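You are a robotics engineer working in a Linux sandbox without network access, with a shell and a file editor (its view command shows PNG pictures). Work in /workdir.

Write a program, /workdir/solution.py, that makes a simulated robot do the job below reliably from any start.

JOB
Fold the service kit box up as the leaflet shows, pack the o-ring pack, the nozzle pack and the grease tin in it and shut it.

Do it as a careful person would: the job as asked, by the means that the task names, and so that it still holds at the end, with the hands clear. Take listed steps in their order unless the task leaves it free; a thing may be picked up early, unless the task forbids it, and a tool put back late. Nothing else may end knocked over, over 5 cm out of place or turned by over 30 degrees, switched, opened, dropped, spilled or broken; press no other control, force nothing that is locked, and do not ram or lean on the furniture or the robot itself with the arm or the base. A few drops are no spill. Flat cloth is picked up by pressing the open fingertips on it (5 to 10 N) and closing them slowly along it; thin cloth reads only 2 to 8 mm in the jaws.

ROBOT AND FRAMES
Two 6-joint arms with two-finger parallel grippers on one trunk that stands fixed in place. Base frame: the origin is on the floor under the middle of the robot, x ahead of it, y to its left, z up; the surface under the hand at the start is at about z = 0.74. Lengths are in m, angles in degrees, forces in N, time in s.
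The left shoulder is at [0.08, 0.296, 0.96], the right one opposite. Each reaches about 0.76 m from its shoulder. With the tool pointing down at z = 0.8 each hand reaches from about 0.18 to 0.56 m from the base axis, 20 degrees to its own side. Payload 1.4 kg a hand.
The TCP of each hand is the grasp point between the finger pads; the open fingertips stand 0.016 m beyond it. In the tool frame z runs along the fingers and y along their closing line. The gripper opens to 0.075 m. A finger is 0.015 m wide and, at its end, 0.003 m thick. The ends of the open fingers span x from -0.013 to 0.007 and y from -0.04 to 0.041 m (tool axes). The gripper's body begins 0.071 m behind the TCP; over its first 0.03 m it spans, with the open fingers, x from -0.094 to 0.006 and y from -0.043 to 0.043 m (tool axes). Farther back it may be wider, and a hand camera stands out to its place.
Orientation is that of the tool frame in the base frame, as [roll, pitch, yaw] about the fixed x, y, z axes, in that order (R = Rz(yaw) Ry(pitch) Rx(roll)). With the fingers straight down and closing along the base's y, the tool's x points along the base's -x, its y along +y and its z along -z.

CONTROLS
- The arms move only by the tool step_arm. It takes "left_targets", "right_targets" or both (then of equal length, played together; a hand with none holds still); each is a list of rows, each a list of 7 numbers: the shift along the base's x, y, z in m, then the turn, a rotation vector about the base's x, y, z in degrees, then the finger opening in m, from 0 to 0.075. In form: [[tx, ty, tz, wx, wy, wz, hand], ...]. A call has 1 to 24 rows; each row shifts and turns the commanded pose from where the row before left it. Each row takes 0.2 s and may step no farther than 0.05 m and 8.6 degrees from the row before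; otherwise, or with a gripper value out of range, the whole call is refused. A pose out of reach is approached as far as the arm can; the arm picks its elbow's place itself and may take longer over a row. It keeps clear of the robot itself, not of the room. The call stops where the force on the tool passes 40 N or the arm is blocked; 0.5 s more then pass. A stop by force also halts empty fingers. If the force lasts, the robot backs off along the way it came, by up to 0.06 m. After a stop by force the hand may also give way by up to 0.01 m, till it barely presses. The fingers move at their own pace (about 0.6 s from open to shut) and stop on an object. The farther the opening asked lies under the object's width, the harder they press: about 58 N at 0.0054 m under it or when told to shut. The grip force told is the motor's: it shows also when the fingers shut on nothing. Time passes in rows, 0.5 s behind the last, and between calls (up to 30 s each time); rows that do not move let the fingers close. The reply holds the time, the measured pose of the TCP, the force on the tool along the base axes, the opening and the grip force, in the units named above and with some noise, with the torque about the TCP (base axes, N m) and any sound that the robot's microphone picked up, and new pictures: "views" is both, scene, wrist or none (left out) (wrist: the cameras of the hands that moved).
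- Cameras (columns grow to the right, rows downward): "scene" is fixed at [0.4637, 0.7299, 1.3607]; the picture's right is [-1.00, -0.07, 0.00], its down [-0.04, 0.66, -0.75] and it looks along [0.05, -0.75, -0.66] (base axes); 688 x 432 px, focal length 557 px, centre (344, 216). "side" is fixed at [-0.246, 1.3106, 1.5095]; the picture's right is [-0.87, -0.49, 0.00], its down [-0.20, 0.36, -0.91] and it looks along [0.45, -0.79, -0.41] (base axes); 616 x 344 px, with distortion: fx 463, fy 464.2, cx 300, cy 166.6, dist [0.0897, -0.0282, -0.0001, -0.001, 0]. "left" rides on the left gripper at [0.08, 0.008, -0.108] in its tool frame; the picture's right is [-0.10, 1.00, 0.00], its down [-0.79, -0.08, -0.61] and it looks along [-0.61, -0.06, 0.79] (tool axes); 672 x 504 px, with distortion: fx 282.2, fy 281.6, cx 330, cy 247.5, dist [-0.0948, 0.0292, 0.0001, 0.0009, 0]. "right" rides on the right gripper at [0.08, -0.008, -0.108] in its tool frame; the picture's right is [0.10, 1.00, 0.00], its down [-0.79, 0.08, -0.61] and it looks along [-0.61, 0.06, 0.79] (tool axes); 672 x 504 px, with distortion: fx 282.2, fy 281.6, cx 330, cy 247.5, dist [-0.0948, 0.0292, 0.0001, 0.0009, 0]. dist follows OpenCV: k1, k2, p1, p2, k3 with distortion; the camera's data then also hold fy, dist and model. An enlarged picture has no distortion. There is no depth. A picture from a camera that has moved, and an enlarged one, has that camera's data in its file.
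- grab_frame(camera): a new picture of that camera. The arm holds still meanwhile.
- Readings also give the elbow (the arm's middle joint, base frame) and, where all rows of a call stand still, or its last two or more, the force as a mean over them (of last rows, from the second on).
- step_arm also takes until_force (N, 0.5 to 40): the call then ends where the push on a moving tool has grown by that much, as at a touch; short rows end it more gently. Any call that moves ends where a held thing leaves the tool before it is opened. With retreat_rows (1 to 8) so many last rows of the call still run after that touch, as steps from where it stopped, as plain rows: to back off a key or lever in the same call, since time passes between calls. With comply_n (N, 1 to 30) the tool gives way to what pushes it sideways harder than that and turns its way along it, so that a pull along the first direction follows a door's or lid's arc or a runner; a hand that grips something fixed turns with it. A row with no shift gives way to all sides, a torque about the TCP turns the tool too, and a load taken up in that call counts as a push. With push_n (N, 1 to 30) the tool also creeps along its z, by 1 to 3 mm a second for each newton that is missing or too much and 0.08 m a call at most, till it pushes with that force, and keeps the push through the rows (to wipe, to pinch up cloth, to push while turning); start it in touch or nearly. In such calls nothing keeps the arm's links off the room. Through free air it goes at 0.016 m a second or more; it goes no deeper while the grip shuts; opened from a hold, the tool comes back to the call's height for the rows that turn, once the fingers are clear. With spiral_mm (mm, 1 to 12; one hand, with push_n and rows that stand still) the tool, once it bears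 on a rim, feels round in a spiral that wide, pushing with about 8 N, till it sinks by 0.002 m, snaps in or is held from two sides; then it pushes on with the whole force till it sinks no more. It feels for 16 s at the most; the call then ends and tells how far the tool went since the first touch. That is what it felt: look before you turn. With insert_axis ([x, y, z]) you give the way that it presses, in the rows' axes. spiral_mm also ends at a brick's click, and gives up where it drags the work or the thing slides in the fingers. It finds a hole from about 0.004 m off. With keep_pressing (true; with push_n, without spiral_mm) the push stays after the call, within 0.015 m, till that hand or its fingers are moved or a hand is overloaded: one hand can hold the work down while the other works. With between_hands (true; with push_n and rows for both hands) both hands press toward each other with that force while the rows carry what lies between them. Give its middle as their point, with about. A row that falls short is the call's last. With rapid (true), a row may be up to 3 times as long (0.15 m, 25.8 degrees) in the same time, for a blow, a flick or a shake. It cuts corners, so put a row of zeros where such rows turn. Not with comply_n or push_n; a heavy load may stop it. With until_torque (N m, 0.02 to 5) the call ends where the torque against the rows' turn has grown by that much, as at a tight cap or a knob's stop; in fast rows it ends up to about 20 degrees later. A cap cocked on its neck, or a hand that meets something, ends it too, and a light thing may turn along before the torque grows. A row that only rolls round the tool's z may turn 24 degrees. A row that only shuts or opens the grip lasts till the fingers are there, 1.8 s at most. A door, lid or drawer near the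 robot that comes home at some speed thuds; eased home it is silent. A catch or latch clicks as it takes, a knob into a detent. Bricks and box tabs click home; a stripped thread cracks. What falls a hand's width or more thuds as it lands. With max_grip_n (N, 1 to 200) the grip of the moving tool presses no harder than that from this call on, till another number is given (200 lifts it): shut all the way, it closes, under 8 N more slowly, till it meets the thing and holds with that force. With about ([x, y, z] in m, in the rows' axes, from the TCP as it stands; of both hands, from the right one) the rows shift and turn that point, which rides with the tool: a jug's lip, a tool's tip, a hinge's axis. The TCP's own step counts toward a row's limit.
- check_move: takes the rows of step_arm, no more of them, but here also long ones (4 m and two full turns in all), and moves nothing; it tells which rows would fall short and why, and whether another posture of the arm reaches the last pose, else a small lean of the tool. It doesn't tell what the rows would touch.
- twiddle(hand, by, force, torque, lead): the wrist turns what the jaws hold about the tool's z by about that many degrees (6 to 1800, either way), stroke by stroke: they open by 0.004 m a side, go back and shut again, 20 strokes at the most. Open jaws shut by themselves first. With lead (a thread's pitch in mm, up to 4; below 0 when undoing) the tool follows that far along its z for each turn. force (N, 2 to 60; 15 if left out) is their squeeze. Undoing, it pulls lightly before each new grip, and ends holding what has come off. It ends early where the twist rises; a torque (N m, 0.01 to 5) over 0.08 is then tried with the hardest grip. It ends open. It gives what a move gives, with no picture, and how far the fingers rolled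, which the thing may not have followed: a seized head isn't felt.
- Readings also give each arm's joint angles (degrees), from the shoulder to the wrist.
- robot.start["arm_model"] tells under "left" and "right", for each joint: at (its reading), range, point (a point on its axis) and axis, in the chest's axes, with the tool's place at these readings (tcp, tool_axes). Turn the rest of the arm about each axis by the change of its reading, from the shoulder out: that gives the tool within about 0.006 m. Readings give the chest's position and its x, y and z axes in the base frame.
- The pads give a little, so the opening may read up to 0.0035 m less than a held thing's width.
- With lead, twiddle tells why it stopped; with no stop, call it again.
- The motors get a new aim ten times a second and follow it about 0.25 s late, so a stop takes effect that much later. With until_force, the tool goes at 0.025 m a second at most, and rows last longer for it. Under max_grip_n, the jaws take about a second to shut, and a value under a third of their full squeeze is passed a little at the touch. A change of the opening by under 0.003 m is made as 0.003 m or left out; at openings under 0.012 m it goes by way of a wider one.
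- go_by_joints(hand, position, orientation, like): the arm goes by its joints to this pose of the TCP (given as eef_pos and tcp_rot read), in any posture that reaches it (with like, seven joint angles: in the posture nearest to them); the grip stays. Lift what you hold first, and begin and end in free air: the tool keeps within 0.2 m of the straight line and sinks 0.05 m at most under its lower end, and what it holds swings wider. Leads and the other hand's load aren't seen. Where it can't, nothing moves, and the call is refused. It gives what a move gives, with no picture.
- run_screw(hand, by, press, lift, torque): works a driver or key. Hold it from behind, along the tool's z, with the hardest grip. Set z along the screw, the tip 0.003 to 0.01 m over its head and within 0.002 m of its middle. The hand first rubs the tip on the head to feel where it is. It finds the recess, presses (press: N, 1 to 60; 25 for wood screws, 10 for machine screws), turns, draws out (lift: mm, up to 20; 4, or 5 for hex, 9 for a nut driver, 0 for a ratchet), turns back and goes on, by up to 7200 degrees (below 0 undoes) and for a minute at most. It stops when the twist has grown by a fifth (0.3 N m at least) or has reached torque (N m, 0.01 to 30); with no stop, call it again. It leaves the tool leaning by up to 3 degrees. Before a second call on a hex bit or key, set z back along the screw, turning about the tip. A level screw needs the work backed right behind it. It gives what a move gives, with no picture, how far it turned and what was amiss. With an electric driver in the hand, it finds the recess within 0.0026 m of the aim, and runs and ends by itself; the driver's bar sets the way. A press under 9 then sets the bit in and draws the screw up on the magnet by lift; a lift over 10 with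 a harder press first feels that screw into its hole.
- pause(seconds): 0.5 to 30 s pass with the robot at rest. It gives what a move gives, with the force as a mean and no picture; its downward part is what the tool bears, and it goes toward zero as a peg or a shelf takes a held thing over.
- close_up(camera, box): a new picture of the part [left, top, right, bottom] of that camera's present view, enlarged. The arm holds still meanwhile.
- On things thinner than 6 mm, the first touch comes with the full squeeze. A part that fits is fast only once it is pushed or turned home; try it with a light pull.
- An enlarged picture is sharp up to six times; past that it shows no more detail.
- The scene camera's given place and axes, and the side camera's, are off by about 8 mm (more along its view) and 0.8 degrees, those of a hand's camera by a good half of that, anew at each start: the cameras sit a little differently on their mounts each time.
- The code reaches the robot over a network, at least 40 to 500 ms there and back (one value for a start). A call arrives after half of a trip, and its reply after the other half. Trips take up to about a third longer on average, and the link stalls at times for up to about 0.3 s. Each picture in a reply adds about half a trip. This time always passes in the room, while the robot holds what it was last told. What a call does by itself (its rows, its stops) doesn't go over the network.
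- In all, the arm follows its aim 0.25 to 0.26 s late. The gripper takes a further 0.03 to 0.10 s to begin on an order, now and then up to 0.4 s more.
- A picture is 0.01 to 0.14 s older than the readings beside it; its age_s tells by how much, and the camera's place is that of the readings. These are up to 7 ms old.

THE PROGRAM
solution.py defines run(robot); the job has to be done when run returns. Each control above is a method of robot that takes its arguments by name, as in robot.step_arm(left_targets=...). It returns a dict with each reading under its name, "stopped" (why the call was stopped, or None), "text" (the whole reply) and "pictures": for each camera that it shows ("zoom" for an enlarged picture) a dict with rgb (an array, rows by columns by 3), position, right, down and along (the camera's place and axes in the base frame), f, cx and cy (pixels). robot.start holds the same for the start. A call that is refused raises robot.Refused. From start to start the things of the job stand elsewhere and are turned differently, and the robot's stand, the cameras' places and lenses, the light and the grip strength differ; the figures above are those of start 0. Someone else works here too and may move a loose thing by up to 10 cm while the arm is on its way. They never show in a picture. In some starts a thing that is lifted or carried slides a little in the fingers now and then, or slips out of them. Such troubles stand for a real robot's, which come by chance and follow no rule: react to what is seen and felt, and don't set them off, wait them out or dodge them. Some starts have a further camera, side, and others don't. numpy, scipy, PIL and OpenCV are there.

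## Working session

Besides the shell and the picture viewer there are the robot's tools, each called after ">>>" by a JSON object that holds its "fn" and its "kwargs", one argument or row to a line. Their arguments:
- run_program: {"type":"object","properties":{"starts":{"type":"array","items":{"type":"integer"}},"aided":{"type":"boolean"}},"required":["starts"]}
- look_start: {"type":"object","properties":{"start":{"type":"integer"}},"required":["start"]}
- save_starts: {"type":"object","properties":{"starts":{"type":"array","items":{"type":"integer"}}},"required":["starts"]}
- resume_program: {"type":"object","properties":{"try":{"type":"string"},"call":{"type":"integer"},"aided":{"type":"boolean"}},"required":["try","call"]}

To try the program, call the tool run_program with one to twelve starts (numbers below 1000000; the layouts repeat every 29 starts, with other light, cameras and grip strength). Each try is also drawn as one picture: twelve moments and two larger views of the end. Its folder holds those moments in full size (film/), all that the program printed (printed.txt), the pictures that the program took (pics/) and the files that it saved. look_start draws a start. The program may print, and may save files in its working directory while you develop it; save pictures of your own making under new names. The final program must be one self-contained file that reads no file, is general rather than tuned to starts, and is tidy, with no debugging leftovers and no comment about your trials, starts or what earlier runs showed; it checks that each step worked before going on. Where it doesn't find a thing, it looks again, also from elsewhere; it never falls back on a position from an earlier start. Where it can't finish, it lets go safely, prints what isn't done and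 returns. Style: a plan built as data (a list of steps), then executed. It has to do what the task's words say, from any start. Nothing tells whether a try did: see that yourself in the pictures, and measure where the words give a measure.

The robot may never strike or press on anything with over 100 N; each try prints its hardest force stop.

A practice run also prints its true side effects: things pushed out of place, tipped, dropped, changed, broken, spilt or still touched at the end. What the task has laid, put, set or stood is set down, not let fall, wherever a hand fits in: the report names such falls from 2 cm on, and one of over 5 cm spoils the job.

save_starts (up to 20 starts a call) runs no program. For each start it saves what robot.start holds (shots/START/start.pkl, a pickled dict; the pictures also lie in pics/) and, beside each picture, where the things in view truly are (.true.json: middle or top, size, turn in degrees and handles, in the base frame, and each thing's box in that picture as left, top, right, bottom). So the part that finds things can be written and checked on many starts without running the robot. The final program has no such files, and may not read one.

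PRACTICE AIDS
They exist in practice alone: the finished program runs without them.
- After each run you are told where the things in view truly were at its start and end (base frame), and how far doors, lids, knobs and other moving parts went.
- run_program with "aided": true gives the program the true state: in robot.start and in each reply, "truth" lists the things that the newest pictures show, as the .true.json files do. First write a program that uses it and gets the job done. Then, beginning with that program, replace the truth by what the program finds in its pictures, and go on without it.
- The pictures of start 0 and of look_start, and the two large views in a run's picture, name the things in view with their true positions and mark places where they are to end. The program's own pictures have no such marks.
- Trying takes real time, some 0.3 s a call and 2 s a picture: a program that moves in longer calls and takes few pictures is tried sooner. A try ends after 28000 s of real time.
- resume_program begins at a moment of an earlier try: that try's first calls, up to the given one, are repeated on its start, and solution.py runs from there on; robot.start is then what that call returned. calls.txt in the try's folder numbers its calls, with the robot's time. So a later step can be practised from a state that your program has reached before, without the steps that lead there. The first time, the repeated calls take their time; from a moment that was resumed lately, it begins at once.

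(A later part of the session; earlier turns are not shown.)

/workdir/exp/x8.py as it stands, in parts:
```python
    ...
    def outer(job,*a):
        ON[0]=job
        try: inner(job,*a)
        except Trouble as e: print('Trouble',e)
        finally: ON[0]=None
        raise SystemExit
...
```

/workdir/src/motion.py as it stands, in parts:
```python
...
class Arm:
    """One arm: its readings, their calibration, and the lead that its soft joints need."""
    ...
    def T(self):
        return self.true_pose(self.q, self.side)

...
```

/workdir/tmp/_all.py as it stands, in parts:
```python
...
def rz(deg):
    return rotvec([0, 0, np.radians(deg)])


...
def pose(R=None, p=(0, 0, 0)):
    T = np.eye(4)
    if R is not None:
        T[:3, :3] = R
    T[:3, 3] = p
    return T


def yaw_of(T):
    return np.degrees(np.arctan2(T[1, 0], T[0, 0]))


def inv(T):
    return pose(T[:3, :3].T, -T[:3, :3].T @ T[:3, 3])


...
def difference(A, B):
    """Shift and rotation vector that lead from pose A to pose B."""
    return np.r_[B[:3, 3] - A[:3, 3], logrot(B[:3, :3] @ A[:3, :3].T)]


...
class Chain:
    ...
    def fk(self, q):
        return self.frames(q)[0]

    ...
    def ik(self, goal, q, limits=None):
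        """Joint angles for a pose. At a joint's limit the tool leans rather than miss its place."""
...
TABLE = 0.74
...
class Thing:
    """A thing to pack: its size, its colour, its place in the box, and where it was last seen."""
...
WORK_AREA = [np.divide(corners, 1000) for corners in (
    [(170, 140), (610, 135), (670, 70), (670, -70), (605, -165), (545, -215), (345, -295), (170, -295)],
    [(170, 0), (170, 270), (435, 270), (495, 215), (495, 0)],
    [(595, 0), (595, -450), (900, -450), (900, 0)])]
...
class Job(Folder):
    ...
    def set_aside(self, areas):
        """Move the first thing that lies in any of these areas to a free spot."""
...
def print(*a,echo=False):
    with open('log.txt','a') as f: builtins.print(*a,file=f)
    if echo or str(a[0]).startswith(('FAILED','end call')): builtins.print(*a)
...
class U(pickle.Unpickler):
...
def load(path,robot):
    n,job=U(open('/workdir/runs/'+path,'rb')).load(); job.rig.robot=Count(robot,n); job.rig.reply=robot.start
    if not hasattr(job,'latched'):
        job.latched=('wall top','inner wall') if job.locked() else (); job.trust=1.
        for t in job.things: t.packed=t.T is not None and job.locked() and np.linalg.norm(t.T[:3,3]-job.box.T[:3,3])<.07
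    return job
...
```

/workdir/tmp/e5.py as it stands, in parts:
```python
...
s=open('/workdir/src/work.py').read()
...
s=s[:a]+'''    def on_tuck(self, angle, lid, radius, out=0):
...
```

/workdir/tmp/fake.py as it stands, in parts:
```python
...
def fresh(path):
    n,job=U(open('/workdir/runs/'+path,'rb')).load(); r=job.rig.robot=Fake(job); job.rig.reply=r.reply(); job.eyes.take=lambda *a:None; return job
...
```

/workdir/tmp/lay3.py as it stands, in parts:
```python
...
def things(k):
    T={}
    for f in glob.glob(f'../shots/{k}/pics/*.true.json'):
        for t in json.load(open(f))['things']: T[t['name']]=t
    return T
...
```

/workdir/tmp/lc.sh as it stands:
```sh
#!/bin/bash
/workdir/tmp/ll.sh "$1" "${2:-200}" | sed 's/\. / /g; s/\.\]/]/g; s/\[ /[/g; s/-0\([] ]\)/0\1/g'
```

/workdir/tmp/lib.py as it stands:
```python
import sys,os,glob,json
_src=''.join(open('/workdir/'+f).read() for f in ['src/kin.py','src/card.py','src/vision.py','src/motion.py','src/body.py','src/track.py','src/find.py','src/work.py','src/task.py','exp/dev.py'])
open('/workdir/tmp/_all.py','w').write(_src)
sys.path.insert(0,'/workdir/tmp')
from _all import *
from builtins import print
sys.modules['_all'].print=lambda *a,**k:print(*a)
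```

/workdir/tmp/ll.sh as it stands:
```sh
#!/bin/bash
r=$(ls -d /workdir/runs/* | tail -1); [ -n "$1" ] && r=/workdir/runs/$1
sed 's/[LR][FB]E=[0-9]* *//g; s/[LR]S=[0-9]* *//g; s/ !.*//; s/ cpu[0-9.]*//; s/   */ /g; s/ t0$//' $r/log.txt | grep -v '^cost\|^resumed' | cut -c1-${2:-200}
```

>>> {"fn": "resume_program", "kwargs": {
  "try": "088_start13",
  "call": 161,
  "aided": true
}}

```text
start 13: the program ran to its end; ended at 328 s after 59 calls; force stops 0; side effects: none; picture: runs/093_start13/film.png
truly, at the start (base frame, m): service kit box middle [0.378, -0.095, 0.741], turned -67.0 degrees; o-ring pack middle [0.3, 0.073, 0.749], turned 3.0 degrees; service kit box inside top [0.379, -0.094, 0.743], turned -67.0 degrees; nozzle pack middle [0.654, -0.296, 0.749], turned -116.0 degrees; grease tin middle [0.498, -0.255, 0.749], turned -84.0 degrees; service kit box right front ear middle [0.334, -0.232, 0.741], turned to -0.0 degrees (shut 90.0, open 0.0); service kit box left front ear middle [0.248, -0.032, 0.741], turned to -0.0 degrees (shut 90.0, open 0.0); service kit box left side middle [0.334, 0.006, 0.741], turned to 0.0 degrees (shut 90.0, open 0.0); service kit box wall top middle [0.27, -0.141, 0.741], turned to -0.0 degrees (shut 90.0, open 0.0); service kit box inner wall middle [0.246, -0.151, 0.741], turned to 0.0 degrees (shut 90.0, open 0.0); service kit box front wall middle [0.293, -0.131, 0.741], turned to -0.0 degrees (shut 90.0, open 0.0); service kit box right side middle [0.421, -0.195, 0.741], turned to 0.0 degrees (shut 90.0, open 0.0); service kit box left back ear middle [0.418, 0.042, 0.741], turned to 0.0 degrees (shut 90.0, open 0.0); service kit box back wall middle [0.462, -0.058, 0.741], turned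 to -0.0 degrees (shut 90.0, open 0.0); service kit box right back ear middle [0.505, -0.158, 0.741], turned to 0.0 degrees (shut 90.0, open 0.0); service kit box left lid wing middle [0.505, 0.068, 0.741], turned to 0.0 degrees (shut 90.0, open 0.0)
truly, at the end (base frame, m): service kit box middle [0.372, -0.01, 0.742], turned -86.0 degrees; o-ring pack middle [0.52, 0.263, 0.749], turned 1.0 degrees; service kit box inside top [0.373, -0.01, 0.743], turned -86.0 degrees; nozzle pack middle [0.481, -0.325, 0.749], turned -116.0 degrees; grease tin middle [0.395, -0.325, 0.749], turned -130.0 degrees; service kit box right side middle [0.379, -0.118, 0.747], turned to 14.6 degrees (shut 90.0, open 0.0); service kit box left side middle [0.364, 0.099, 0.742], turned to 1.3 degrees (shut 90.0, open 0.0); service kit box right front ear middle [0.285, -0.124, 0.747], turned to 0.2 degrees (shut 90.0, open 0.0); service kit box right back ear middle [0.47, -0.111, 0.747], turned to 0.5 degrees (shut 90.0, open 0.0); service kit box left back ear middle [0.455, 0.105, 0.742], turned to 0.8 degrees (shut 90.0, open 0.0); service kit box left front ear middle [0.27, 0.092, 0.742], turned to 0.3 degrees (shut 90.0, open 0.0); service kit box front wall middle [0.28, -0.016, 0.742], turned to 0.6 degrees (shut 90.0, open 0.0); service kit box back wall middle [0.463, -0.003, 0.742], turned to -0.0 degrees (shut 90.0, open 0.0); service kit box wall top middle [0.254, -0.018, 0.742], turned to -0.0 degrees (shut 90.0, open 0.0); service kit box inner wall middle [0.229, -0.02, 0.742], turned to -0.0 degrees (shut 90.0, open 0.0); service kit box right lid wing middle [0.559, -0.096, 0.742], turned to 1.4 degrees (shut 90.0, open 0.0)
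truly, parts that move: service kit box right front ear turns from 90 (shut) to 0 (open) degrees: -0 at the start, -0 to 0.2 on the way, 0.2 at the end; service kit box left front ear turns from 90 (shut) to 0 (open) degrees: -0 at the start, -0 to 0.8 on the way, 0.3 at the end; service kit box left side turns from 90 (shut) to 0 (open) degrees: 0 at the start, -0.1 to 5.7 on the way, 1.3 at the end; service kit box wall top turns from 90 (shut) to 0 (open) degrees: -0 at the start, -0 to -0 on the way, -0 at the end; service kit box inner wall turns from 90 (shut) to 0 (open) degrees: 0 at the start, 0 to 0 on the way, -0 at the end; service kit box front wall turns from 90 (shut) to 0 (open) degrees: -0 at the start, -0 to 0.6 on the way, 0.6 at the end; service kit box right side turns from 90 (shut) to 0 (open) degrees: 0 at the start, -0.1 to 37.2 on the way, 14.6 at the end; service kit box left back ear turns from 90 (shut) to 0 (open) degrees: 0 at the start, 0 to 1.4 on the way, 0.8 at the end
resumed 088_start13/ck_4.pkl
```

```bash
cd /workdir; for r in 091_start17 092_start13 093_start13; do tail -n +3 runs/$r/log.txt | cut -c1-150 | sed 's/\. / /g; s/\.\]/]/g; s/\[ /[/g; s/  */ /g'; echo; done
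```

```text
220 l[-80 244 219]F[-1 -2] o0 RS=-0 LS=-0 b[-2 8 2] 1 t0 [-1 -0 2] [-5 -4 0]
222 l[-81 244 219]F[-1 -2] o0 RS=-0 LS=-0 b[-2 8 2] 1 t0 [-0 -0 2] [0 -2 3]
226 l[-81 244 219]F[-1 -2] o0 RS=-0 LS=-0 b[-2 8 2] 1 t0 [0 -1 2] [1 -0 -4]
228 l[-81 244 219]F[-1 -2] o0 RS=-0 LS=-0 b[-2 8 1] 1 t0 [-0 -1 2] [5 2 11]
230 l[ 0 137 74]F[-0 -1] o36 RS=-0 LS=-0 b[-2 8 1] 1 t0 [-6 2 0] [5 2 11]
232 l[-1 138 12]F[-0 -3] o36 RS=-0 LS=-0 b[-2 8 1] 1 t0 [1 1 3] [5 3 12]
236 l[ 3 136 13]F[-0 -3] o36 RS=-0 LS=-0 b[-2 8 1] 1 t0 [-5 3 2] [5 2 10]
238 l[ 2 137 12]F[-1 -2] o36 RS=-0 LS=-0 b[-2 8 1] 1 t0 [-0 0 2] [5 2 11]
240 l[ 0 138 11]F[-0 -2] o36 RS=-0 LS=-0 b[-2 8 1] 1 t0 [2 1 2] [4 1 11]
242 l[-2 140 0]F[-0 -8] o36 RS=-0 LS=-0 b[-2 8 1] 1 t0 [1 0 10] [5 2 11]
244 l[-2 129 1]F[-6 -3] o37 RS=-0 LS=-0 b[-2 8 2] 1 t0 [-5 8 2] [4 2 12]
246 l[-1 121 62]F[-6 -4] o37 RS=9 LS=2 b[-2 4 28] 1 t15 [-0 5 -2] [3 1 14]
249 l[ 1 142 45]F[-0 -3] o36 RS=-0 LS=1 b[-2 7 2] 1 t0 [6 -3 -1] [3 1 9]
251 l[-3 139 29]F[-1 -2] o36 RS=-0 LS=1 b[-2 7 2] 1 t0 [0 -2 2] [3 1 10]
253 l[-0 139 12]F[-1 -3] o36 RS=-0 LS=1 b[-2 7 2] 1 t0 [1 1 3] [4 2 10]
263 l[-1 141 0]F[-1 -7] o36 RS=-0 LS=1 b[-2 7 2] 1 t0 [4 -0 10] [2 1 10]
265 l[-0 128 1]F[-6 -3] o37 RS=-0 LS=1 b[-2 6 2] 1 t0 [-6 9 1] [2 1 10]
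267 l[ 0 104 105]F[-5 -4] o36 RS=12 LS=2 b[-1 -4 49] 0 t25 [-6 10 1] [2 -0 13]
270 l[ 0 141 45]F[-0 -3] o36 RS=-0 LS=1 b[-2 5 2] 1 t0 [7 -4 -2] [2 0 9]
272 l[-3 139 31]F[-1 -3] o36 RS=-0 LS=1 b[-2 5 2] 1 t0 [0 -1 3] [2 2 10]
274 l[-1 139 13]F[-1 -3] o36 RS=-0 LS=1 b[-2 5 2] 1 t0 [1 0 3] [1 1 11]
284 l[-1 141 0]F[-1 -8] o36 RS=-0 LS=1 b[-2 5 2] 1 t0 [1 -0 10] [2 0 10]
286 l[-0 127 1]F[-5 -3] o37 RS=-0 LS=1 b[-2 5 2] 1 t0 [-7 9 1] [1 1 11]
288 l[-1 59 167]F[-6 -3] o37 RS=26 LS=4 b[-1 -22 76] 0 t44 [-7 14 0] [2 0 13]
291 l[ 1 141 45]F[-0 -2] o36 RS=4 LS=1 b[-3 4 8] 0 t5 [6 -4 -2] [1 -0 11]
293 l[ 1 141 45]F[-0 -3] o36 RS=9 LS=1 b[-3 4 2] 1 t0 [6 -4 -1] [0 0 -4]

463 l[-107 191 217]F[-1 -3] o0 FW=12 WT=65 IW=1 b[2 7 2] 1 t0
465 l[-107 192 217]F[-1 -3] o0 FW=12 WT=65 IW=1 b[3 7 2] 1 t0
469 l[-108 192 217]F[-1 -3] o0 FW=12 WT=65 IW=1 b[6 8 1] 1 t0
471 l[-3 66 101]F[-1 -1] o75 FW=12 WT=65 IW=1 b[6 8 1] 1 t0
473 l[-5 67 52]F[-1 -1] o75 FW=13 WT=65 IW=1 b[6 8 1] 1 t0
475 l[-1 66 53]F[-0 -1] o75 FW=13 WT=65 IW=1 b[6 8 1] 1 t0
479 l[-1 23 94]F[-4 -0] o75 FW=86 WT=65 IW=1 b[6 8 1] 1 t0
485 l[-0 47 77]F[-4 0] o49 FW=87 WT=64 IW=1 b[6 7 1] 1 t0
487 l[1 37 74]F[-4 -1] o49 FW=91 WT=63 IW=1 b[6 7 1] 1 t0
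489 l[-5 38 70]F[-3 -0] o49 FW=88 WT=63 IW=1 b[6 7 1] 1 t0
493 l[0 34 62]F[-1 -1] o46 FW=88 WT=68 IW=2 b[6 7 1] 1 t0
495 l[1 31 49]F[-1 -2] o43 FW=91 WT=83 IW=4 b[6 7 1] 1 t0
501 l[-0 34 44]F[1 -2] o40 FW=87 WT=93 IW=6 b[6 7 1] 1 t0
507 l[-1 34 39]F[-0 -5] o40 FW=86 WT=95 IW=12 b[6 7 1] 1 t0
513 l[-1 34 35]F[-1 -4] o37 FW=88 WT=97 IW=15 b[6 7 1] 1 t0
515 l[-0 36 34]F[-1 -6] o35 FW=89 WT=97 IW=19 b[6 7 1] 1 t0
517 l[-0 37 32]F[-1 -7] o34 FW=89 WT=97 IW=24 b[6 7 1] 1 t0
519 l[-1 37 26]F[-0 -6] o34 FW=89 WT=99 IW=32 b[6 7 1] 1 t0
521 l[-0 43 17]F[-0 -5] o28 FW=89 WT=98 IW=49 b[6 7 1] 1 t0
 call 526 ['stopped in row 2 (left hand): the held thing left the tool; the commanded pose is now the measured one']
528 l[-0 50 17]F[-0 -1] o21 FW=89 WT=97 IW=60 b[6 7 1] 1 t0
533 l[1 45 18]F[-0 -2] o26 FW=88 WT=97 IW=53 b[6 7 1] 1 t0
536 l[1 62 17]F[-1 -14] o8 FW=90 WT=70 IW=110 b[6 7 1] 1 t0
 call 537 ['heard: click, click']
541 l[1 62 3]F[0 -0] o9 FW=90 WT=85 IW=96 b[6 7 1] 1 t0
544 l[1 55 16]F[0 -0] o18 FW=89 WT=85 IW=94 b[6 7 1] 1 t0
560 l[2 62 3]F[-0 -0] o9 FW=90 WT=88 IW=93 b[6 8 1] 1 t0
563 l[2 55 17]F[0 -1] o18 FW=89 WT=87 IW=92 b[6 8 1] 1 t0
565 l[3 58 17]F[-0 -1] o18 FW=89 WT=87 IW=92 b[6 8 1] 1 t0

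163 l[-79 256 215]F[-1 -2] o0 RS=0 LS=-0 b[4 7 2] 2 t0 [-4 -2 -2] [-6 -3 0]
165 l[-79 256 215]F[-1 -2] o0 RS=0 LS=-0 b[4 7 2] 2 t0 [-4 -1 -4] [-0 -1 2]
167 l[-78 256 215]F[-1 -2] o0 RS=0 LS=-0 b[4 7 2] 2 t0 [-4 -0 -3] [-0 -1 -4]
169 l[-78 256 215]F[-1 -2] o0 RS=-0 LS=-0 b[4 7 2] 2 t0 [-4 -1 -2] [4 3 10]
171 l[-5 138 70]F[0 -0] o36 RS=-0 LS=-0 b[4 7 2] 2 t0 [-5 4 0] [4 3 10]
173 l[-3 140 8]F[-0 -1] o36 RS=-0 LS=-0 b[4 7 2] 2 t0 [0 -2 3] [5 2 10]
175 l[-2 140 8]F[-0 -0] o36 RS=-0 LS=-0 b[4 7 2] 2 t0 [-5 4 2] [3 4 12]
179 l[-1 138 8]F[-0 -0] o36 RS=-0 LS=-0 b[4 7 2] 2 t0 [-6 3 2] [4 3 11]
181 l[-3 139 -0]F[-0 -7] o36 RS=-0 LS=-0 b[4 7 2] 2 t0 [1 0 13] [5 3 11]
183 l[-3 129 1]F[-6 -3] o36 RS=-0 LS=-0 b[4 6 2] 2 t0 [-8 8 6] [5 3 11]
185 l[-3 121 54]F[-5 -0] o36 RS=13 LS=3 b[4 4 22] 2 t13 [-1 6 -4] [4 2 12]
188 l[-2 143 39]F[0 0] o36 RS=-0 LS=1 b[4 6 1] 2 t0 [6 -3 -2] [4 2 11]
190 l[-4 141 24]F[-0 1] o36 RS=-0 LS=1 b[4 6 2] 2 t0 [0 -1 1] [4 2 12]
192 l[-4 137 6]F[1 1] o36 RS=-0 LS=1 b[4 6 2] 2 t0 [0 0 2] [4 2 12]
194 l[-0 138 8]F[-0 -0] o36 RS=-0 LS=1 b[4 6 2] 2 t0 [-0 -1 -3] [4 2 11]
196 l[-1 140 -0]F[-1 -7] o36 RS=-0 LS=1 b[4 6 2] 2 t0 [1 -2 11] [4 1 11]
198 l[-2 128 0]F[-6 -3] o36 RS=-0 LS=1 b[4 6 2] 2 t0 [-8 9 6] [4 1 11]
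200 l[-1 106 96]F[-5 -2] o36 RS=18 LS=4 b[4 -3 42] 2 t24 [-7 10 1] [2 2 14]
203 l[-1 144 41]F[-0 -2] o36 RS=1 LS=1 b[2 3 3] 2 t1 [7 -4 -2] [3 2 11]
205 l[-4 141 26]F[-0 -1] o36 RS=1 LS=1 b[2 3 3] 2 t1 [0 -1 3] [2 2 11]
207 l[-3 139 8]F[-0 -0] o36 RS=1 LS=1 b[2 3 3] 2 t1 [1 -0 3] [2 2 10]
209 l[-1 138 8]F[0 0] o36 RS=1 LS=1 b[2 3 3] 2 t1 [-4 2 2] [2 2 11]
211 l[-3 141 -0]F[-0 -8] o36 RS=1 LS=1 b[2 3 3] 2 t1 [2 0 12] [2 2 10]
213 l[-3 125 1]F[-5 -3] o36 RS=1 LS=1 b[2 3 3] 2 t1 [-7 9 4] [2 0 12]
215 l[-1 57 160]F[-5 -3] o36 RS=37 LS=6 b[ 4 -24 70] 2 t46 [-8 13 0] [1 1 14]
218 l[-2 144 41]F[-0 -1] o36 RS=10 LS=1 b[2 -0 18] 2 t11 [6 -4 -2] [2 2 10]
220 l[-2 144 41]F[-0 -2] o36 RS=15 LS=1 b[2 1 2] 2 t0 [6 -3 -2] [0 -2 -5]
```

```bash
cd /workdir; sed -n 161,199p runs/088_start13/calls.txt | awk '{printf "%s:%s:%s ", $1,$2,substr($4,1,1)}'; grep -E "look(161|198|236)" runs/088_start13/log.txt; tmp/lc.sh 088_start14 | sed -n '/\[3\]/,/\[7\]/p' | cut -c1-260;  tmp/lc.sh 088_start16 | sed -n '/\[5\]/,/\[7\]/p;/\[13\]/,/\[14\]/p' | cut -c1-260; tmp/lc.sh 088_start3 | sed -n '/\[3\]/,/\[4\]/p' | cut -c1-260; tmp/lc.sh 088_start6 | sed -n '/\[19\]/,/\[20\]/p' | cut -c1-260
```

```text
161:239.7:c 162:244.9:s 163:246.9:s 164:249.7:s 165:252.4:s 166:254.4:s 167:255.5:s 168:256.6:s 169:257.8:s 170:259.0:s 171:261.7:s 172:264.9:s 173:266.1:p 174:269.9:s 175:271.4:s 176:272.8:s 177:274.0:s 178:275.1:s 179:276.3:s 180:277.4:s 181:280.0:s 182:283.2:s 183:284.4:p 184:285.9:s 185:287.8:s 186:289.4:s 187:290.9:s 188:292.1:s 189:293.6:s 190:297.0:s 191:298.0:g 192:299.2:s 193:304.9:s 194:306.0:g 195:307.2:s 196:307.4:c 197:307.8:c 198:308.2:c 199:313.9:s   look161 cpu0.6 t237 trust1.00 box[369.8 -11. ] 2.5  || off[4.2 7. ] 1.5 true:  !o-r[-7.2  3. ] 1 m0.70 tilt0 !noz[5.8 4. ] 1 m0.84 tilt0 !gre[6.8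 2. ] 0 m0.77 tilt0
  look198 cpu1.1 t307 trust1.00 box[369.3 -14.6] 2.0  || off[4.7 6.6] 1.4 true:  !o-r[-5.7  4.4] 1 m0.69 tilt0 !noz[6.3 4.4] 1 m0.81 tilt0 !gre[7.3 2.4] 0 m0.76 tilt0
  look236 cpu1.1 t395 trust1.00 box[368.7 -19.4] 1.5 RS=12 || off[4.3 7.4] 1.4 true:  !o-r[-6.3  3.6] 1 m0.68 tilt0 !noz[6.7 3.6] 1 m0.83 tilt0 !gre[6.7 1.6] 0 m0.74 tilt0
[3] calibrate close to the blank call 60 real114
 > make room for folding
 o-ring pack m0.86 [463 170 740] 8
 held o-r o43.5 at [-7 -0.9 0.6] yaw1 tilt0
 held o-r o43.5 at [-6.8 -0.6 -0.5] yaw1 tilt0
 look83 t112 trust1.00 box[377.5 -0.1] -3.5 || off[-2.5 8.1] 1.2 true: 
 > make room for folding
 nozzle pack m0.86 [567 -318 740] 63
Trouble while trying to make room for folding: the right hand does not reach [0.6 -0.3 0.8]
 look93 t130 trust1.00 box[377.4 0.3] -3.4 || off[-2.4 7.7] 1.1 true: 
 > make room for folding
 nozzle pack m0.85 [568 -318 740] 63
 held noz o35.4 at [5.9 5.4 1.2] yaw1 tilt0
 held noz o35.4 at [7 2.4 1.3] yaw1 tilt1
 look116 t163 trust1.00 box[377.3 0.1] -3.4 || off[-2.3 7.9] 1.1 true: 
 > make room for folding
 grease tin m0.93 [324 -251 740] 0
 held gre o45.3 at [4.9 -0.6 2 ] yaw28 tilt0
 held gre o45.0 at [5.2 0.4 -4.3] yaw30 tilt1
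 look137 t188 trust1.00 box[377.3 0.1] -3.5 || off[-2.3 7.9] 1.2 true: 
 survey [12, 12] [1, 1] [0.2 0.1 0.4 0.6 0.4 0.8 0.5 1.3 1 0.4 0.6 0.5 0.4 0.2 0.2 0.4 0.6 0.9 0.6 0.5 0.6 0.3 0.6 0.7]
 surveyed t239 trust1.00 box[374.8 0.5] -3.5 || off[0.2 7.5] 1.2 true: 
 look179 t239 trust1.00 box[374.8 0.6] -3.5 || off[0.2 7.4] 1.2 true: 
[4] lift the right side call 179 real323
 look215 t317 trust1.00 box[372.7 -4 ] -3.8 || off[0.3 7 ] 0.9 true: 
[5] lift the left side call 215 real398
 call 234 ['stopped in row 10 (right hand): the held thing left the tool; the commanded pose is now the measured one']
Trouble while trying to lift the left side: stopped in row 10 (right hand): the held thing left the tool; the commanded pose is now the measured one
 look248 t374 trust1.00 box[371.6 0.4] -3.7 || off[0.4 6.6] 0.9 true: 
 look280 t466 trust0.96 box[365.6 1 ] -3.7 || off[-0.6 7 ] 0.8 true: 
[7] stand the left side up call 280 real583
[5] lift the left side call 206 real383
 look240 t437 trust1.00 box[371 4.5] -0.8 || off[4 0.5] 0.2 true: 
 look275 t545 trust0.96 box[371.3 4.2] -0.1 || off[4.7 0.8] 0.7 true: 
[7] stand the left side up call 275 real622
[13] lift the front wall call 412 real1106
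 look449 t1001 trust0.94 box[381.9 44.4] -90.3 || off[4.1 -0.4] 0.3 true: 
 look487 t1080 trust0.93 box[381.4 44 ] -90.3 FW=16 || off[3.6 0 ] 0.3 true: 
[14] bend the front wall's top call 487 real1297
[3] calibrate close to the blank call 71 real173
 > make room for folding
 o-ring pack m0.93 [450 234 740] 0
 held o-r o43.6 at [-2.3 -2.5 3.3] yaw0 tilt0
 held o-r o43.6 at [0.1 -3.2 1.4] yaw0 tilt0
 look95 t139 trust1.00 box[368.5 -0.3] -3.9 || off[-8.5 0.3] -0.1 true: 
 > make room for folding
 nozzle pack m0.89 [346 -229 740] 2
 held noz o0.0 at [-61 56.1 3.4] yaw0 tilt0
Trouble while trying to make room for folding: the nozzle pack is not held properly
 look109 t158 trust1.00 box[368.7 -0.3] -3.9 || off[-8.7 0.3] -0.1 true: 
 > make room for folding
 nozzle pack m0.92 [286 -172 740] 2
 held noz o35.5 at [0.3 2.3 2.8] yaw0 tilt0
 held noz o35.5 at [1.4 4.2 0.8] yaw0 tilt1
 look135 t190 trust1.00 box[368.4 -0.2] -3.8 || off[-8.4 0.2] -0.2 true: 
 > make room for folding
 grease tin m0.94 [634 -262 740] 0
 look150 t216 trust1.00 box[368.5 -0.5] -3.9 || off[-8.5 0.5] -0.1 true: 
 > make room for folding
 grease tin m0.93 [487 -202 740] 0
 held gre o45.4 at [0.1 3.1 1.9] yaw26 tilt0
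 held gre o45.4 at [0 4.3 2.1] yaw26 tilt1
 look173 t246 trust1.00 box[368.2 -0.2] -3.9 || off[-8.2 0.2] -0.1 true: 
 survey [12, 12] [1, 1] [0.4 0.2 0.5 0.7 0.4 0.8 0.4 1.3 1 0.2 0.7 0.3 0.5 0.2 0.3 0.4 0.5 1.1 0.2 0.5 0.9 0.3 0.3 0.6]
 surveyed t300 trust1.00 box[366.7 -0.2] -3.9 || off[-6.7 0.2] -0.1 true: 
 look215 t300 trust1.00 box[366.7 -0.2] -3.9 || off[-6.7 0.2] -0.1 true: 
[4] lift the right side call 215 real362
[19] pack the o-ring pack call 652 real1807
 > bring the box between the hands
 look665 t1371 trust0.81 box[360.4 26.5] -89.9 FW=90 WT=86 IW=93 BW=31 T=60 LW=87 RW=88 || off[3.6 -9.5] -1.2 true: WT=82 IW=97
 o-ring pack m0.90 [574 186 740] 50
 look679 t1393 trust0.80 box[360.1 26.6] -89.8 FW=90 WT=86 IW=93 BW=31 T=60 LW=87 RW=88 || off[3.9 -9.6] -1.3 true: WT=82 IW=97
 o-ring pack m0.92 [497 193 740] 50
 held o-r o43.5 at [3 -2.5 2.5] yaw-2 tilt0
 held o-r o43.5 at [-0.8 0.6 3.2] yaw-2 tilt1
 o-ring pack m0.66 [392.1 54.7 742 ] 0
 look701 t1423 trust0.80 box[362.6 30.6] -89.8 FW=90 WT=86 IW=93 BW=31 T=60 LW=87 RW=88 || off[3.4 -9.6] -1.3 true: WT=82 IW=97
[20] pack the nozzle pack call 701 real1892
```

```bash
cd /workdir; cat tmp/f1.py; cat src/find.py
```

```text
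from fake import *
from multiprocessing import Pool
def one(a):
    k,x,y,yaw,mode=a
    job=fresh('068_start14/ck_19.pkl' if mode else '068_start14/ck_2.pkl'); r=job.rig.robot
    for i,t in enumerate(job.things): t.T=pose(None,(2+i,2,TABLE))
    if mode: job.box.T=pose(rz(-90+(x%9-4)),(.36+(x%25-12)/1000,.025+(y%25-12)/1000,TABLE))
    t=job.things[k]; t.T=pose(rz(yaw),(x/1000,y/1000,TABLE)); out=''
    if room(t.corners(),[outline_points(job.box)])<0: return None
    try:
        for n in range(3):
            if mode: job.pack(t)
            else: job.in_the_way=lambda areas:[t]; job.set_aside(WORK_AREA)
            job.park(*HANDS)
            if t.packed or t.aside.any(): break
        else: out='never '+str((t.T[:2,3]*1000).round())
    except Trouble as e: out='T '+str(e)[:60]+' '+' '.join(l.split(' in ')[-1].strip() for l in traceback.format_exc().split('\n') if ' in ' in l and 'File' in l)[4:]
    if out or r.short or r.margin<1.5: return a,out,r.short,round(r.margin,1),r.joint
np.set_printoptions(precision=3)
rng=np.random.default_rng(0); cases=[]
for i in range(int(sys.argv[1])):
    k=rng.integers(3); cases.append((int(k),int(rng.uniform(200,720 if k else 640)),int(rng.uniform(-420,-90) if k else rng.uniform(60,380)),int(rng.uniform(0,180)),int(rng.integers(2))))
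with Pool(2) as p: res=[r for r in p.map(one,cases) if r]
print(len(res),'of',len(cases))
for r in sorted(res,key=lambda r:r[0][1])[:40]: print(*r)


# ---------------------------------------------------------------- looking

BOARD = block((-150, 145), (-450, 450), (780, 830))
PARK = {hand: tool_at(leaning(-16 * s, 10), np.array([.28, .24 * s, .955])) for hand, s in SIGN.items()}
TABLE_TOP = block(np.arange(340, 640, 15), np.arange(-400, 250, 15), TABLE * 1000)
CAMERAS = ("scene", *HANDS)


def ramp(x, zero, one):
    return np.clip((x - zero) / (one - zero), 0, 1)


# Colours are judged by the logarithms of red, green and blue over those of the table.

def dark_blue(r, g, b):
    return ramp(b - 1.15 * r, .55, .75)


def yellow(r, g, b):
    return ramp(g - b, .1, .45)


def red(r, g, b):
    return ramp(r - g, .15, .45)


class Thing:
    """A thing to pack: its size, its colour, its place in the box, and where it was last seen."""

    def __init__(self, name, size, colour, berth):
        self.name, self.size, self.colour, self.berth = name, np.divide(size, 1000), colour, berth
        self.round = size[0] == size[1]
        self.T = None
        self.aside = np.zeros(3)
        self.packed = False

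    def outside(self, points):
        """How far points, given in the thing's own frame, lie outside its outline."""
        if self.round:
            return np.linalg.norm(points[..., :2], axis=-1) - self.size[0] / 2
        return (np.abs(points[..., :2]) - self.size[:2] / 2).max(-1)

    def corners(self, margin=0):
        x, y, z = self.size * 1000
        return apply(self.T, block((-x / 2 - margin, x / 2 + margin), (-y / 2 - margin, y / 2 + margin), (0, z)))

    def find(self, views, centre, reach):
        """Look for the thing within reach of a point, standing at its level. Tells whether it is there."""
        tints = []
        for view in views:
            letter = int(.003 * view.f[0] / np.linalg.norm(centre - view.T[:3, 3])) * 2 + 1
            tint = cv2.morphologyEx(self.colour(*view.tints).astype(np.float32), cv2.MORPH_CLOSE, np.ones((letter, letter)))
            tints.append(np.where(view.hidden, np.nan, tint))
        yaws = np.arange(0, 1 if self.round else 180, 10)
        for cell in (.003, .001):
            n, m = int(reach / cell), int(.06 / cell)
            grid = np.arange(-n - m, n + m + 1) * cell
            maps = np.array([np.minimum(*[view.from_above(tint, centre[0] + grid, centre[1] + grid, centre[2] + z)
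                                          for z in (0, self.size[2])]) for view, tint in zip(views, tints)])
            seen = np.nansum(maps, 0) / np.maximum(np.isfinite(maps).sum(0), 1)
            around = np.stack(np.broadcast_arrays(grid[n:-n, None], grid[None, n:-n], 0), -1)
            matches = []
            for yaw in yaws:
                d = self.outside(around @ rz(yaw)) / cell
                inside = np.clip(.5 - d, 0, 1)
                ring = np.clip(.5 + .008 / cell - d, 0, 1) - inside
                matches.append(cv2.filter2D(seen, -1, inside / inside.sum() - 1.6 * ring / ring.sum())[m:-m, m:-m])
            a, i, j = np.unravel_index(np.argmax(matches), np.shape(matches))
            centre, reach, yaw = centre + np.array([i - n, j - n, 0]) * cell, .006, yaws[a]
            yaws = yaws if self.round else yaw + np.arange(-9, 10, 1.5)
        self.match = np.max(matches)
        if self.match > .42:
            self.T = pose(rz(yaw), centre)
        return self.match > .42


class Eyes:
    """The scene camera and the hands' cameras, with what their given poses are off by."""

    def __init__(self, rig):
        self.rig = rig
        self.whole = {camera: View(rig.robot.start["pictures"][camera]) for camera in CAMERAS}
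        self.corrections = dict.fromkeys(CAMERAS, np.eye(4))
        self.table = {}

    def given_pose(self, camera):
        return self.rig.arms[camera].camera if camera in HANDS else self.whole[camera].told

    def pose_of(self, camera):
        """The corrections of a hand's camera hold for its parking pose."""
        away = camera in HANDS and np.linalg.norm(difference(self.rig.arms[camera].T, PARK[camera])) > .04
        return self.given_pose(camera) if away else self.corrections[camera] @ self.given_pose(camera)

    def take(self, camera, points=None):
        """A new picture, enlarged to these points, with the robot masked."""
        if points is None:
            picture = self.rig.robot.grab_frame(camera=camera)["pictures"][camera]
        else:
            whole = self.whole[camera]
            u = np.clip(whole.project(points, self.pose_of(camera)), 0, whole.size)
            half = whole.size / 2 * np.clip((np.ptp(u, axis=0) / whole.size).max(), 1 / 6, 1)
            middle = np.clip((u.min(0) + u.max(0)) / 2, half, whole.size - half)
            part = np.r_[middle - half, middle + half].round().astype(int).tolist()
            picture = self.rig.robot.close_up(camera=camera, box=part)["pictures"]["zoom"]
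        view = View(picture)
        if camera in HANDS:
            arm = self.rig.arms[camera]
            arm.q = arm.chain.ik(view.told @ inv(arm.told_mount), arm.q)
        view.T = self.pose_of(camera)
        parts = [BOARD, *[part for arm in self.rig.arms.values() for part in arm_parts(arm)]]
        view.hidden = silhouette(view, parts, int(view.f[0] * (.025 if camera in HANDS else .012)))
        view.tints = self.tints(camera, view)
        return view

    def tints(self, camera, view):
        light = np.log(cv2.GaussianBlur(view.rgb.astype(np.float32), (0, 0), .8) + 8)
        u = view.project(TABLE_TOP)
        x, y = u[view.shows(u)].astype(int).T
        brown = light[y, x][light[y, x, 0] - light[y, x, 2] > .4]
        if len(brown) > 30 or camera not in self.table:
            self.table[camera] = np.median(brown if len(brown) else light.reshape(-1, 3), 0)
        return np.moveaxis(light - self.table[camera], -1, 0)

    def aligned(self, camera, box, slack):
        """A new picture with its camera fitted to the flat blank, or None if it shows too little of that."""
        view = self.take(camera, None if camera in HANDS else extent(box, slack + .02))
        given, turn = view.T, .06 if camera in HANDS else .015
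        for tilt in ((0, 0), (1, 0), (-1, 0), (0, 1), (0, -1)):
            view.T = shifted(given, turn * np.r_[0, 0, 0, tilt, 0])
            if slack > .02:
                view.T = box.T @ inv(search_card([view], box, slack, 12).T) @ view.T
            fit_card([view], box, np.zeros(6), {}, [[.015] * 3 + [turn] * 3], [.016, .012, .008, .005, .003, .002, .0012])
            hits = agreement([view], box)
            if share(hits) > .75 and hits.sum() > 70:
                return view

    def register(self, box):
        """Make all cameras agree on the flat blank, the hands being parked."""
        for camera in CAMERAS:
            view = self.aligned(camera, box, .05)
            if view:
                self.corrections[camera] = view.T @ inv(self.given_pose(camera))


def outline_points(box):
    frames = np.array([*map(box.frames().get, PANELS)])[EDGE_PANEL]
    return np.einsum("nij,nj->ni", frames[:, :3, :3], EDGE_POINT) + frames[:, :3, 3]


def extent(box, margin):
    """Points that bound the card, with a margin round it."""
    return (outline_points(box)[:, None] + block((-1000, 1000), (-1000, 1000), (0, 1000)) * margin).reshape(-1, 3)


def follow_card(views, box, before, creases):
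    """The card as the views show it, with the edge points that they bear out.

    box is what is expected, before the angles that were last seen, and creases the ranges of
    those that were worked on since, from the floor outward.
    """
    place, cameras = [.01, .01, 0, 0, 0, .05], [[.0006] * 3 + [.002] * 3] * len(views)
    starts = [view.T for view in views]
    steady, loose = ~edges_carried_by(creases), dict.fromkeys(HINGES, 3)

    def fit(box, bends, radii, among=True):
        for view, T in zip(views, starts):
            view.T = T
        box = fit_card(views, box, place, bends, cameras, radii, among)
        box.hits = agreement(views, box, among)
        return box

    def scanned(box, branch, alone):
        for k, crease in enumerate(branch):
            later = branch[k + 1:] if alone and crease != "wall top" else []
            low, high = creases[crease]
            box = scan_crease(views, box, crease, np.arange(low, high + 1, 3), ~edges_carried_by(later))
        return box

    def best(boxes):
        """The first is what is expected; another has to be clearly better."""
        return max(boxes, key=lambda box: 2 * box.hits.sum() - len(box.hits) + 30 * (box is boxes[0]))

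    def refined(box):
        return fit(box, loose | dict.fromkeys(creases, 8), [.004, .003, .002, .0015])

    def shapes(box, branch):
        """The card as it is expected, as it was, and as it may have sprung back."""
        return box, box.bent({name: before[name] for name in branch}), box.bent({name: .62 * box.angles[name] for name in branch})

    def unfolded(box):
        for root in dict.fromkeys(carried_by(crease)[-1] for crease in creases):
            branch = [crease for crease in creases if root in carried_by(crease)]
            box = best([box, *[refined(scanned(shape, branch, k < 2)) for k, shape in enumerate(shapes(box, branch))]])
        return refined(box)

    found = []
    for reach, turn in ((0, 0), (.03, 8), (.06, 16), (.14, 40), (.22, 100)):
        for shape in shapes(box, creases)[:3 if reach and creases else 1]:
            placed = fit(search_card(views, shape, reach, turn, steady) if reach else shape, loose, [.008, .005, .003, .002], steady)
            if share(placed.hits) > .3 or not found:
                found.append(unfolded(refined(placed.bent({crease: shape.angles[crease] for crease in creases}))))
            if share(best(found).hits) > .7:
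                return best(found)
    return max(found, key=lambda box: 3 * box.hits.sum() - len(box.hits))
```

```bash
cd /workdir/tmp; cat fake.py | head -60; cat > g3.py <<'E'
from fake import *
np.set_printoptions(precision=3)
for x in (565,566,567,568,569,570):
  for yaw in (62,63,64):
    job=fresh('088_start14/ck_3.pkl'); r=job.rig.robot
    for i,t in enumerate(job.things): t.T=pose(None,(2+i,2,TABLE))
    t=job.things[1]; t.T=pose(rz(yaw),(x/1000,-.318,TABLE))
    job.in_the_way=lambda areas:[t]
    try: job.set_aside(WORK_AREA); print(x,yaw,'ok',t.T[:3,3])
    except Trouble as e: print(x,yaw,e,' '.join(l.split(' in ')[-1].strip() for l in traceback.format_exc().split('\n') if ' in ' in l and 'File' in l))
E
python3 g3.py; sed -n 83,93p ../runs/088_start14/calls.txt
```

```text
"""Kinematic stand-in for the robot, for running the real Rig code offline."""
from lib import *
import _all as A
class Fake:
    class Refused(Exception): pass
    def __init__(s,job):
        s.job=job; s.cmd={h:a.aim.copy() for h,a in job.arms.items()}; s.qc={h:a.chain.ik(a.aim,a.q) for h,a in job.arms.items()}
        s.q={h:a.q.copy() for h,a in job.arms.items()}; s.o={h:a.opening for h,a in job.arms.items()}; s.n=0; s.t=0; s.margin=99; s.joint=0; s.short=[]; s.low=9; s.trace=[]; s.truth={}; s.fresh={}; s.width=None
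    def reply(s,text=''):
        r=dict(text=text,stopped=None,time_s=s.t); s.n+=1
        for h,a in s.job.arms.items():
            T=a.chain.fk(s.q[h]); r|={h+'_eef_pos':T[:3,3],h+'_tcp_rot':Rotation.from_matrix(T[:3,:3]).as_euler('xyz',degrees=True),h+'_opening':s.o[h],h+'_contact_force':[0,0,0],h+'_joint angles':np.insert(np.degrees(s.q[h]),2,0).tolist()}
        return r
    def settle(s,h):
        a=s.job.arms[h]; f=a.FRICTION+a.FRICTION_PER_LOAD*a.shoulder_load(s.q[h]); c=s.qc[h]-a.SAG; s.q[h]=np.clip(s.q[h],c-f,c+f)
        s.trace.append((h,s.q[h].copy(),s.o[h]))
    def step_arm(s,**k):
        rows={h:k[h+'_targets'] for h in HANDS if h+'_targets' in k}
        for i in range(len(next(iter(rows.values())))):
            s.t+=.2
            for h,r in rows.items():
                r=np.array(r[i]); a=s.job.arms[h]
                if np.linalg.norm(r[:3])>.05 or np.linalg.norm(r[3:6])>8.6: raise s.Refused('row too long')
                T=shifted(s.cmd[h],np.r_[r[:3],np.radians(r[3:6])]); q=a.chain.ik(T,s.qc[h],a.chain.limits+[-.5,.5])
                m=np.degrees(np.minimum(q-a.chain.limits[:,0],a.chain.limits[:,1]-q)); e=np.linalg.norm(difference(a.chain.fk(q),T)[:3])
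                if m.min()<s.margin: s.margin=m.min(); s.joint=m.argmin()+1
                if m.min()<0 or e>.002:
                    s.short.append((h,m.argmin()+1,round(m.min(),1),(T[:3,3]*1000).round())); return s.reply(f'{h} hand out of reach, approached as far as the arm can: row {i+1} short by 0.012 m')
                s.cmd[h],s.qc[h]=T,q; s.o[h]=r[6]; s.settle(h)
        s.t+=1; return s.reply()
    def go_by_joints(s,hand,position,orientation,like):
        a=s.job.arms[hand]; T=pose(Rotation.from_euler('xyz',orientation,degrees=True).as_matrix(),position); s.cmd[hand]=T; s.qc[hand]=a.chain.ik(T,s.qc[hand]); s.settle(hand); return s.reply()
    def pause(s,seconds): s.t+=seconds; return s.reply()
def fresh(path):
    n,job=U(open('/workdir/runs/'+path,'rb')).load(); r=job.rig.robot=Fake(job); job.rig.reply=r.reply(); job.eyes.take=lambda *a:None; return job
A.Job.check_hold=lambda s,h:None
A.Thing.find=lambda *a:True
565 62 ok [ 0.515 -0.285  0.74 ]
565 63 ok [ 0.515 -0.285  0.74 ]
565 64 ok [ 0.515 -0.285  0.74 ]
566 62 ok [ 0.515 -0.285  0.74 ]
566 63 ok [ 0.515 -0.285  0.74 ]
566 64 ok [ 0.515 -0.285  0.74 ]
567 62 ok [ 0.515 -0.285  0.74 ]
567 63 ok [ 0.515 -0.285  0.74 ]
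567 64 ok [ 0.515 -0.285  0.74 ]
568 62 ok [ 0.515 -0.285  0.74 ]
568 63 ok [ 0.515 -0.285  0.74 ]
568 64 ok [ 0.515 -0.285  0.74 ]
569 62 ok [ 0.515 -0.285  0.74 ]
569 63 ok [ 0.515 -0.285  0.74 ]
569 64 ok [ 0.515 -0.285  0.74 ]
570 62 ok [ 0.515 -0.285  0.74 ]
570 63 ok [ 0.515 -0.285  0.74 ]
570 64 ok [ 0.515 -0.285  0.74 ]
83 112.9 s close_up
84 118.8 s step_arm
85 119.9 s step_arm
86 119.9 s grab_frame
87 121.9 s step_arm
88 123.5 s step_arm
89 124.8 s step_arm
90 130.4 s step_arm
91 130.5 s close_up
92 130.7 s close_up
93 130.8 s close_up
```

```bash
cd /workdir/tmp; grep -A12 "^\[1\]" ../runs/088_start14/log.txt | cut -c1-200 | head -8; grep "look83" ../runs/088_start14/log.txt; cat > g3.py <<'E'
from fake import *
np.set_printoptions(precision=3)
L=U(open('/workdir/runs/088_start14/look_0083.pkl','rb')).load()
T0=L[2][1].T; print(T0[:3,3],yaw_of(T0))
for x in (566,567,568):
  for yaw in (62,63,64):
    job=fresh('088_start14/ck_3.pkl'); r=job.rig.robot
    for i,t in enumerate(job.things): t.T=L[2][i].T.copy()
    t=job.things[1]
    def find(t,*a): t.T=pose(rz(yaw),(x/1000,-.318,TABLE)); return True
    A.Thing.find=find
    job.in_the_way=lambda areas:[t]
    try: job.set_aside(WORK_AREA); print(x,yaw,'ok',t.T[:3,3])
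    except Trouble as e: print(x,yaw,e,' '.join(l.split(' in ')[-1].strip() for l in traceback.format_exc().split('\n') if ' in ' in l and 'File' in l))
E
python3 g3.py
```

```text
[1] find the things to pack call 27 real39
    o-ring pack m0.79 [461. 168. 740.] 8
    nozzle pack m0.59 [ 570. -314.  740.] 63
    grease tin m0.82 [ 325. -251.  740.] 0
[2] lay the blank straight call 30 real43
  look46 cpu1.5 t63 trust1.00 box[378.8   2.1] -6.0  || off[-2.8  7.9] 0.9 true:  !noz[4.8 4.1] 1 m0.78 tilt0 !gre[ 3.8 -0.9] 0 m0.87 tilt0
  look60 cpu0.6 t86 trust1.00 box[377.3  -0.4] -3.5  || off[-2.3  8.4] 1.2 true:  !o-r[-3.7  1.6] 0 m0.89 tilt0 !noz[4.3 3.6] 1 m0.75 tilt0 !gre[ 4.3 -1.4] 0 m0.86 tilt0
[3] calibrate close to the blank call 60 real114
  look83 cpu0.6 t112 trust1.00 box[377.5  -0.1] -3.5  || off[-2.5  8.1] 1.2 true:  !o-r[-4.5  1.9] 1 m0.83 tilt0 !noz[4.5 2.9] 1 m0.75 tilt0
[ 0.568 -0.313  0.74 ] 63.0
566 62 the right hand does not reach [ 0.567 -0.316  0.799] <module> set_aside pick go move rows_along aims_along joints_for
566 63 the right hand does not reach [ 0.568 -0.314  0.815] <module> set_aside pick go move rows_along aims_along joints_for
566 64 the right hand does not reach [ 0.568 -0.314  0.815] <module> set_aside pick go move rows_along aims_along joints_for
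567 62 the right hand does not reach [ 0.567 -0.316  0.799] <module> set_aside pick go move rows_along aims_along joints_for
567 63 the right hand does not reach [ 0.568 -0.314  0.815] <module> set_aside pick go move rows_along aims_along joints_for
567 64 the right hand does not reach [ 0.568 -0.314  0.815] <module> set_aside pick go move rows_along aims_along joints_for
568 62 ok [ 0.515 -0.285  0.74 ]
568 63 ok [ 0.515 -0.285  0.74 ]
568 64 the right hand does not reach [ 0.568 -0.314  0.815] <module> set_aside pick go move rows_along aims_along joints_for
```

```bash
cd /workdir/tmp; cat >> g3.py <<'E'
_j=A.Arm.joints_for
def jf(s,T,q,lean=25):
    try: r=_j(s,T,q,lean)
    except Trouble:
        if lean>1:
            goal = inv(s.base) @ T @ inv(s.flange)
            margins = np.radians([4, 4, 4, np.interp(np.degrees(q[2]), (35, 60), (8, 4)), 4, 4])
            q1 = s.chain.ik(goal, q + s.offsets, s.chain.limits + s.offsets[:, None] + np.outer(margins, [1, -1]))
            print('FAIL',np.degrees(q),np.degrees(q1-s.offsets),difference(s.chain.fk(q1),goal))
        raise
    if lean>1: print(np.degrees(r).round(1))
    return r
A.Arm.joints_for=jf
job=fresh('088_start14/ck_3.pkl')
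for i,t in enumerate(job.things): t.T=L[2][i].T.copy()
t=job.things[1]; x,yaw=567,63; job.in_the_way=lambda areas:[t]
try: job.set_aside(WORK_AREA)
except Trouble: pass
E
python3 g3.py | tail -22
```

```text
[ -0.8  -0.7 114.4  53.3  78.4  25.7]
[ -1.5   2.6 113.   51.6  79.5  31. ]
[ -2.1   6.  111.2  50.3  80.5  36.4]
[ -2.6   9.4 109.3  49.3  81.6  41.8]
[ -3.   12.8 107.   48.5  82.7  47.4]
[ -3.4  16.2 104.5  48.2  83.7  53. ]
[ -3.7  19.8 101.7  48.1  84.7  58.6]
[-4.  23.3 98.6 48.4 85.6 64.3]
[-4.2 26.9 95.1 49.  86.5 70.1]
[-4.3 30.6 91.3 50.  87.3 75.9]
[-4.5 34.4 87.1 51.4 88.  81.7]
[-4.6 38.3 82.5 53.1 88.6 87.6]
[-4.7 42.4 77.3 55.3 89.1 93.5]
[-4.7 46.8 71.5 57.9 89.4 99.5]
[ -4.8  51.5  64.8  61.1  89.7 105.4]
[ -4.8  56.7  56.9  65.   89.9 111.4]
[ -4.8  56.7  56.9  65.   89.9 111.4]
[ -5.1  56.3  58.2  64.2  88.8 114. ]
[ -5.8  56.6  58.3  64.   86.9 114. ]
[ -6.4  57.1  58.   64.2  85.1 114. ]
[ -7.   57.8  57.3  64.8  83.2 114. ]
FAIL [ -7.041  57.784  57.292  64.807  83.214 114.   ] [ -7.702  58.76   56.172  65.755  81.261 114.   ] [ 0.     0.001 -0.    -0.158  0.024 -0.44 ]
```

```bash
cd /workdir; grep -E "look(206|240|275) " runs/088_start16/log.txt | cut -c1-150; grep -E "look(215|248|280) " runs/088_start14/log.txt | cut -c1-150; sed -n 215,240p runs/088_start14/calls.txt | awk '{printf "%s:%s:%s ", $1,$2,substr($4,1,1)}'; echo; for s in 1 3 4 6 9 10 13 14 15 16 18; do echo $s $(grep -B1 -E "^\[(5|6|7|8)\]" runs/088_start$s/log.txt | grep look | sed 's/.*box\[[^]]*\] [-0-9.]*//; s/ ||.*true:/ T/; s/!.*//; s/$/ ;/'); done
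```

```text
  look206 cpu1.2 t332 trust1.00 box[371.5  -4.4] 1.3 RS=15 || off[4.5 0.4] 0.5 true: 
  look240 cpu2.0 t437 trust1.00 box[371.    4.5] -0.8 RS=15 || off[4.  0.5] 0.2 true:  !noz[1.  4.5] 0 m0.77 tilt0
  look275 cpu2.0 t545 trust0.96 box[371.3   4.2] -0.1 LS=17 RS=83 || off[4.7 0.8] 0.7 true: 
  look215 cpu1.2 t317 trust1.00 box[372.7  -4. ] -3.8 RS=10 || off[0.3 7. ] 0.9 true:  !o-r[-5.3  3. ] 1 m0.83 tilt0 !gre[3.7 2. ] 0 m0.75 tilt0
  look248 cpu2.0 t374 trust1.00 box[371.6   0.4] -3.7 RS=51 || off[0.4 6.6] 0.9 true:  !o-r[-5.4  3.4] 1 m0.83 tilt0 !noz[3.6 2.4] 1 m0.76 tilt0 !gre[
  look280 cpu1.9 t466 trust0.96 box[365.6   1. ] -3.7 LS=13 RS=83 || off[-0.6  7. ] 0.8 true:  !o-r[-5.4  3. ] 1 m0.83 tilt0 !noz[3.6 3. ] 1 m0.72 til
215:317.7:c 216:321.5:s 217:323.5:s 218:324.5:s 219:325.4:s 220:326.4:s 221:327.4:s 222:329.4:s 223:330.8:s 224:331.9:s 225:336.1:s 226:339.9:s 227:340.9:s 228:345.3:s 229:347.1:s 230:348.1:s 231:349.0:s 232:350.0:s 233:352.6:s 234:355.8:s 235:357.6:s 236:358.7:s 237:360.1:s 238:361.1:s 239:362.4:s 240:368.1:s 
1 RS=14 T ; LS=11 RS=83 T ; LS=83 RS=83 T ;
3 RS=12 T ; LS=11 RS=83 T ; LS=83 RS=83 T ;
4 RS=16 T ; LS=14 RS=83 T ; LS=82 RS=83 T ;
6 IW=3 RS=11 T IW=-0 ; WT=-3 IW=3 LS=11 RS=83 T WT=-0 IW=-0 ; IW=3 LS=83 RS=83 T IW=-0 ;
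9 RS=9 T ; LS=11 RS=83 T ; LS=83 RS=83 T ;
10 RS=9 T ; LS=11 RS=83 T ; LS=83 RS=83 T ;
13 RS=12 T ; LS=11 RS=83 T ; LS=83 RS=83 T ;
14 RS=10 T ; LS=13 RS=83 T ; LS=83 RS=83 T ;
15 RS=14 T ; LS=11 RS=83 T ; LS=83 RS=82 T ;
16 RS=15 T ; LS=17 RS=83 T ; LS=83 RS=82 T ;
18 RS=8 T ; LS=12 RS=83 T ; LS=83 RS=83 T ;
```

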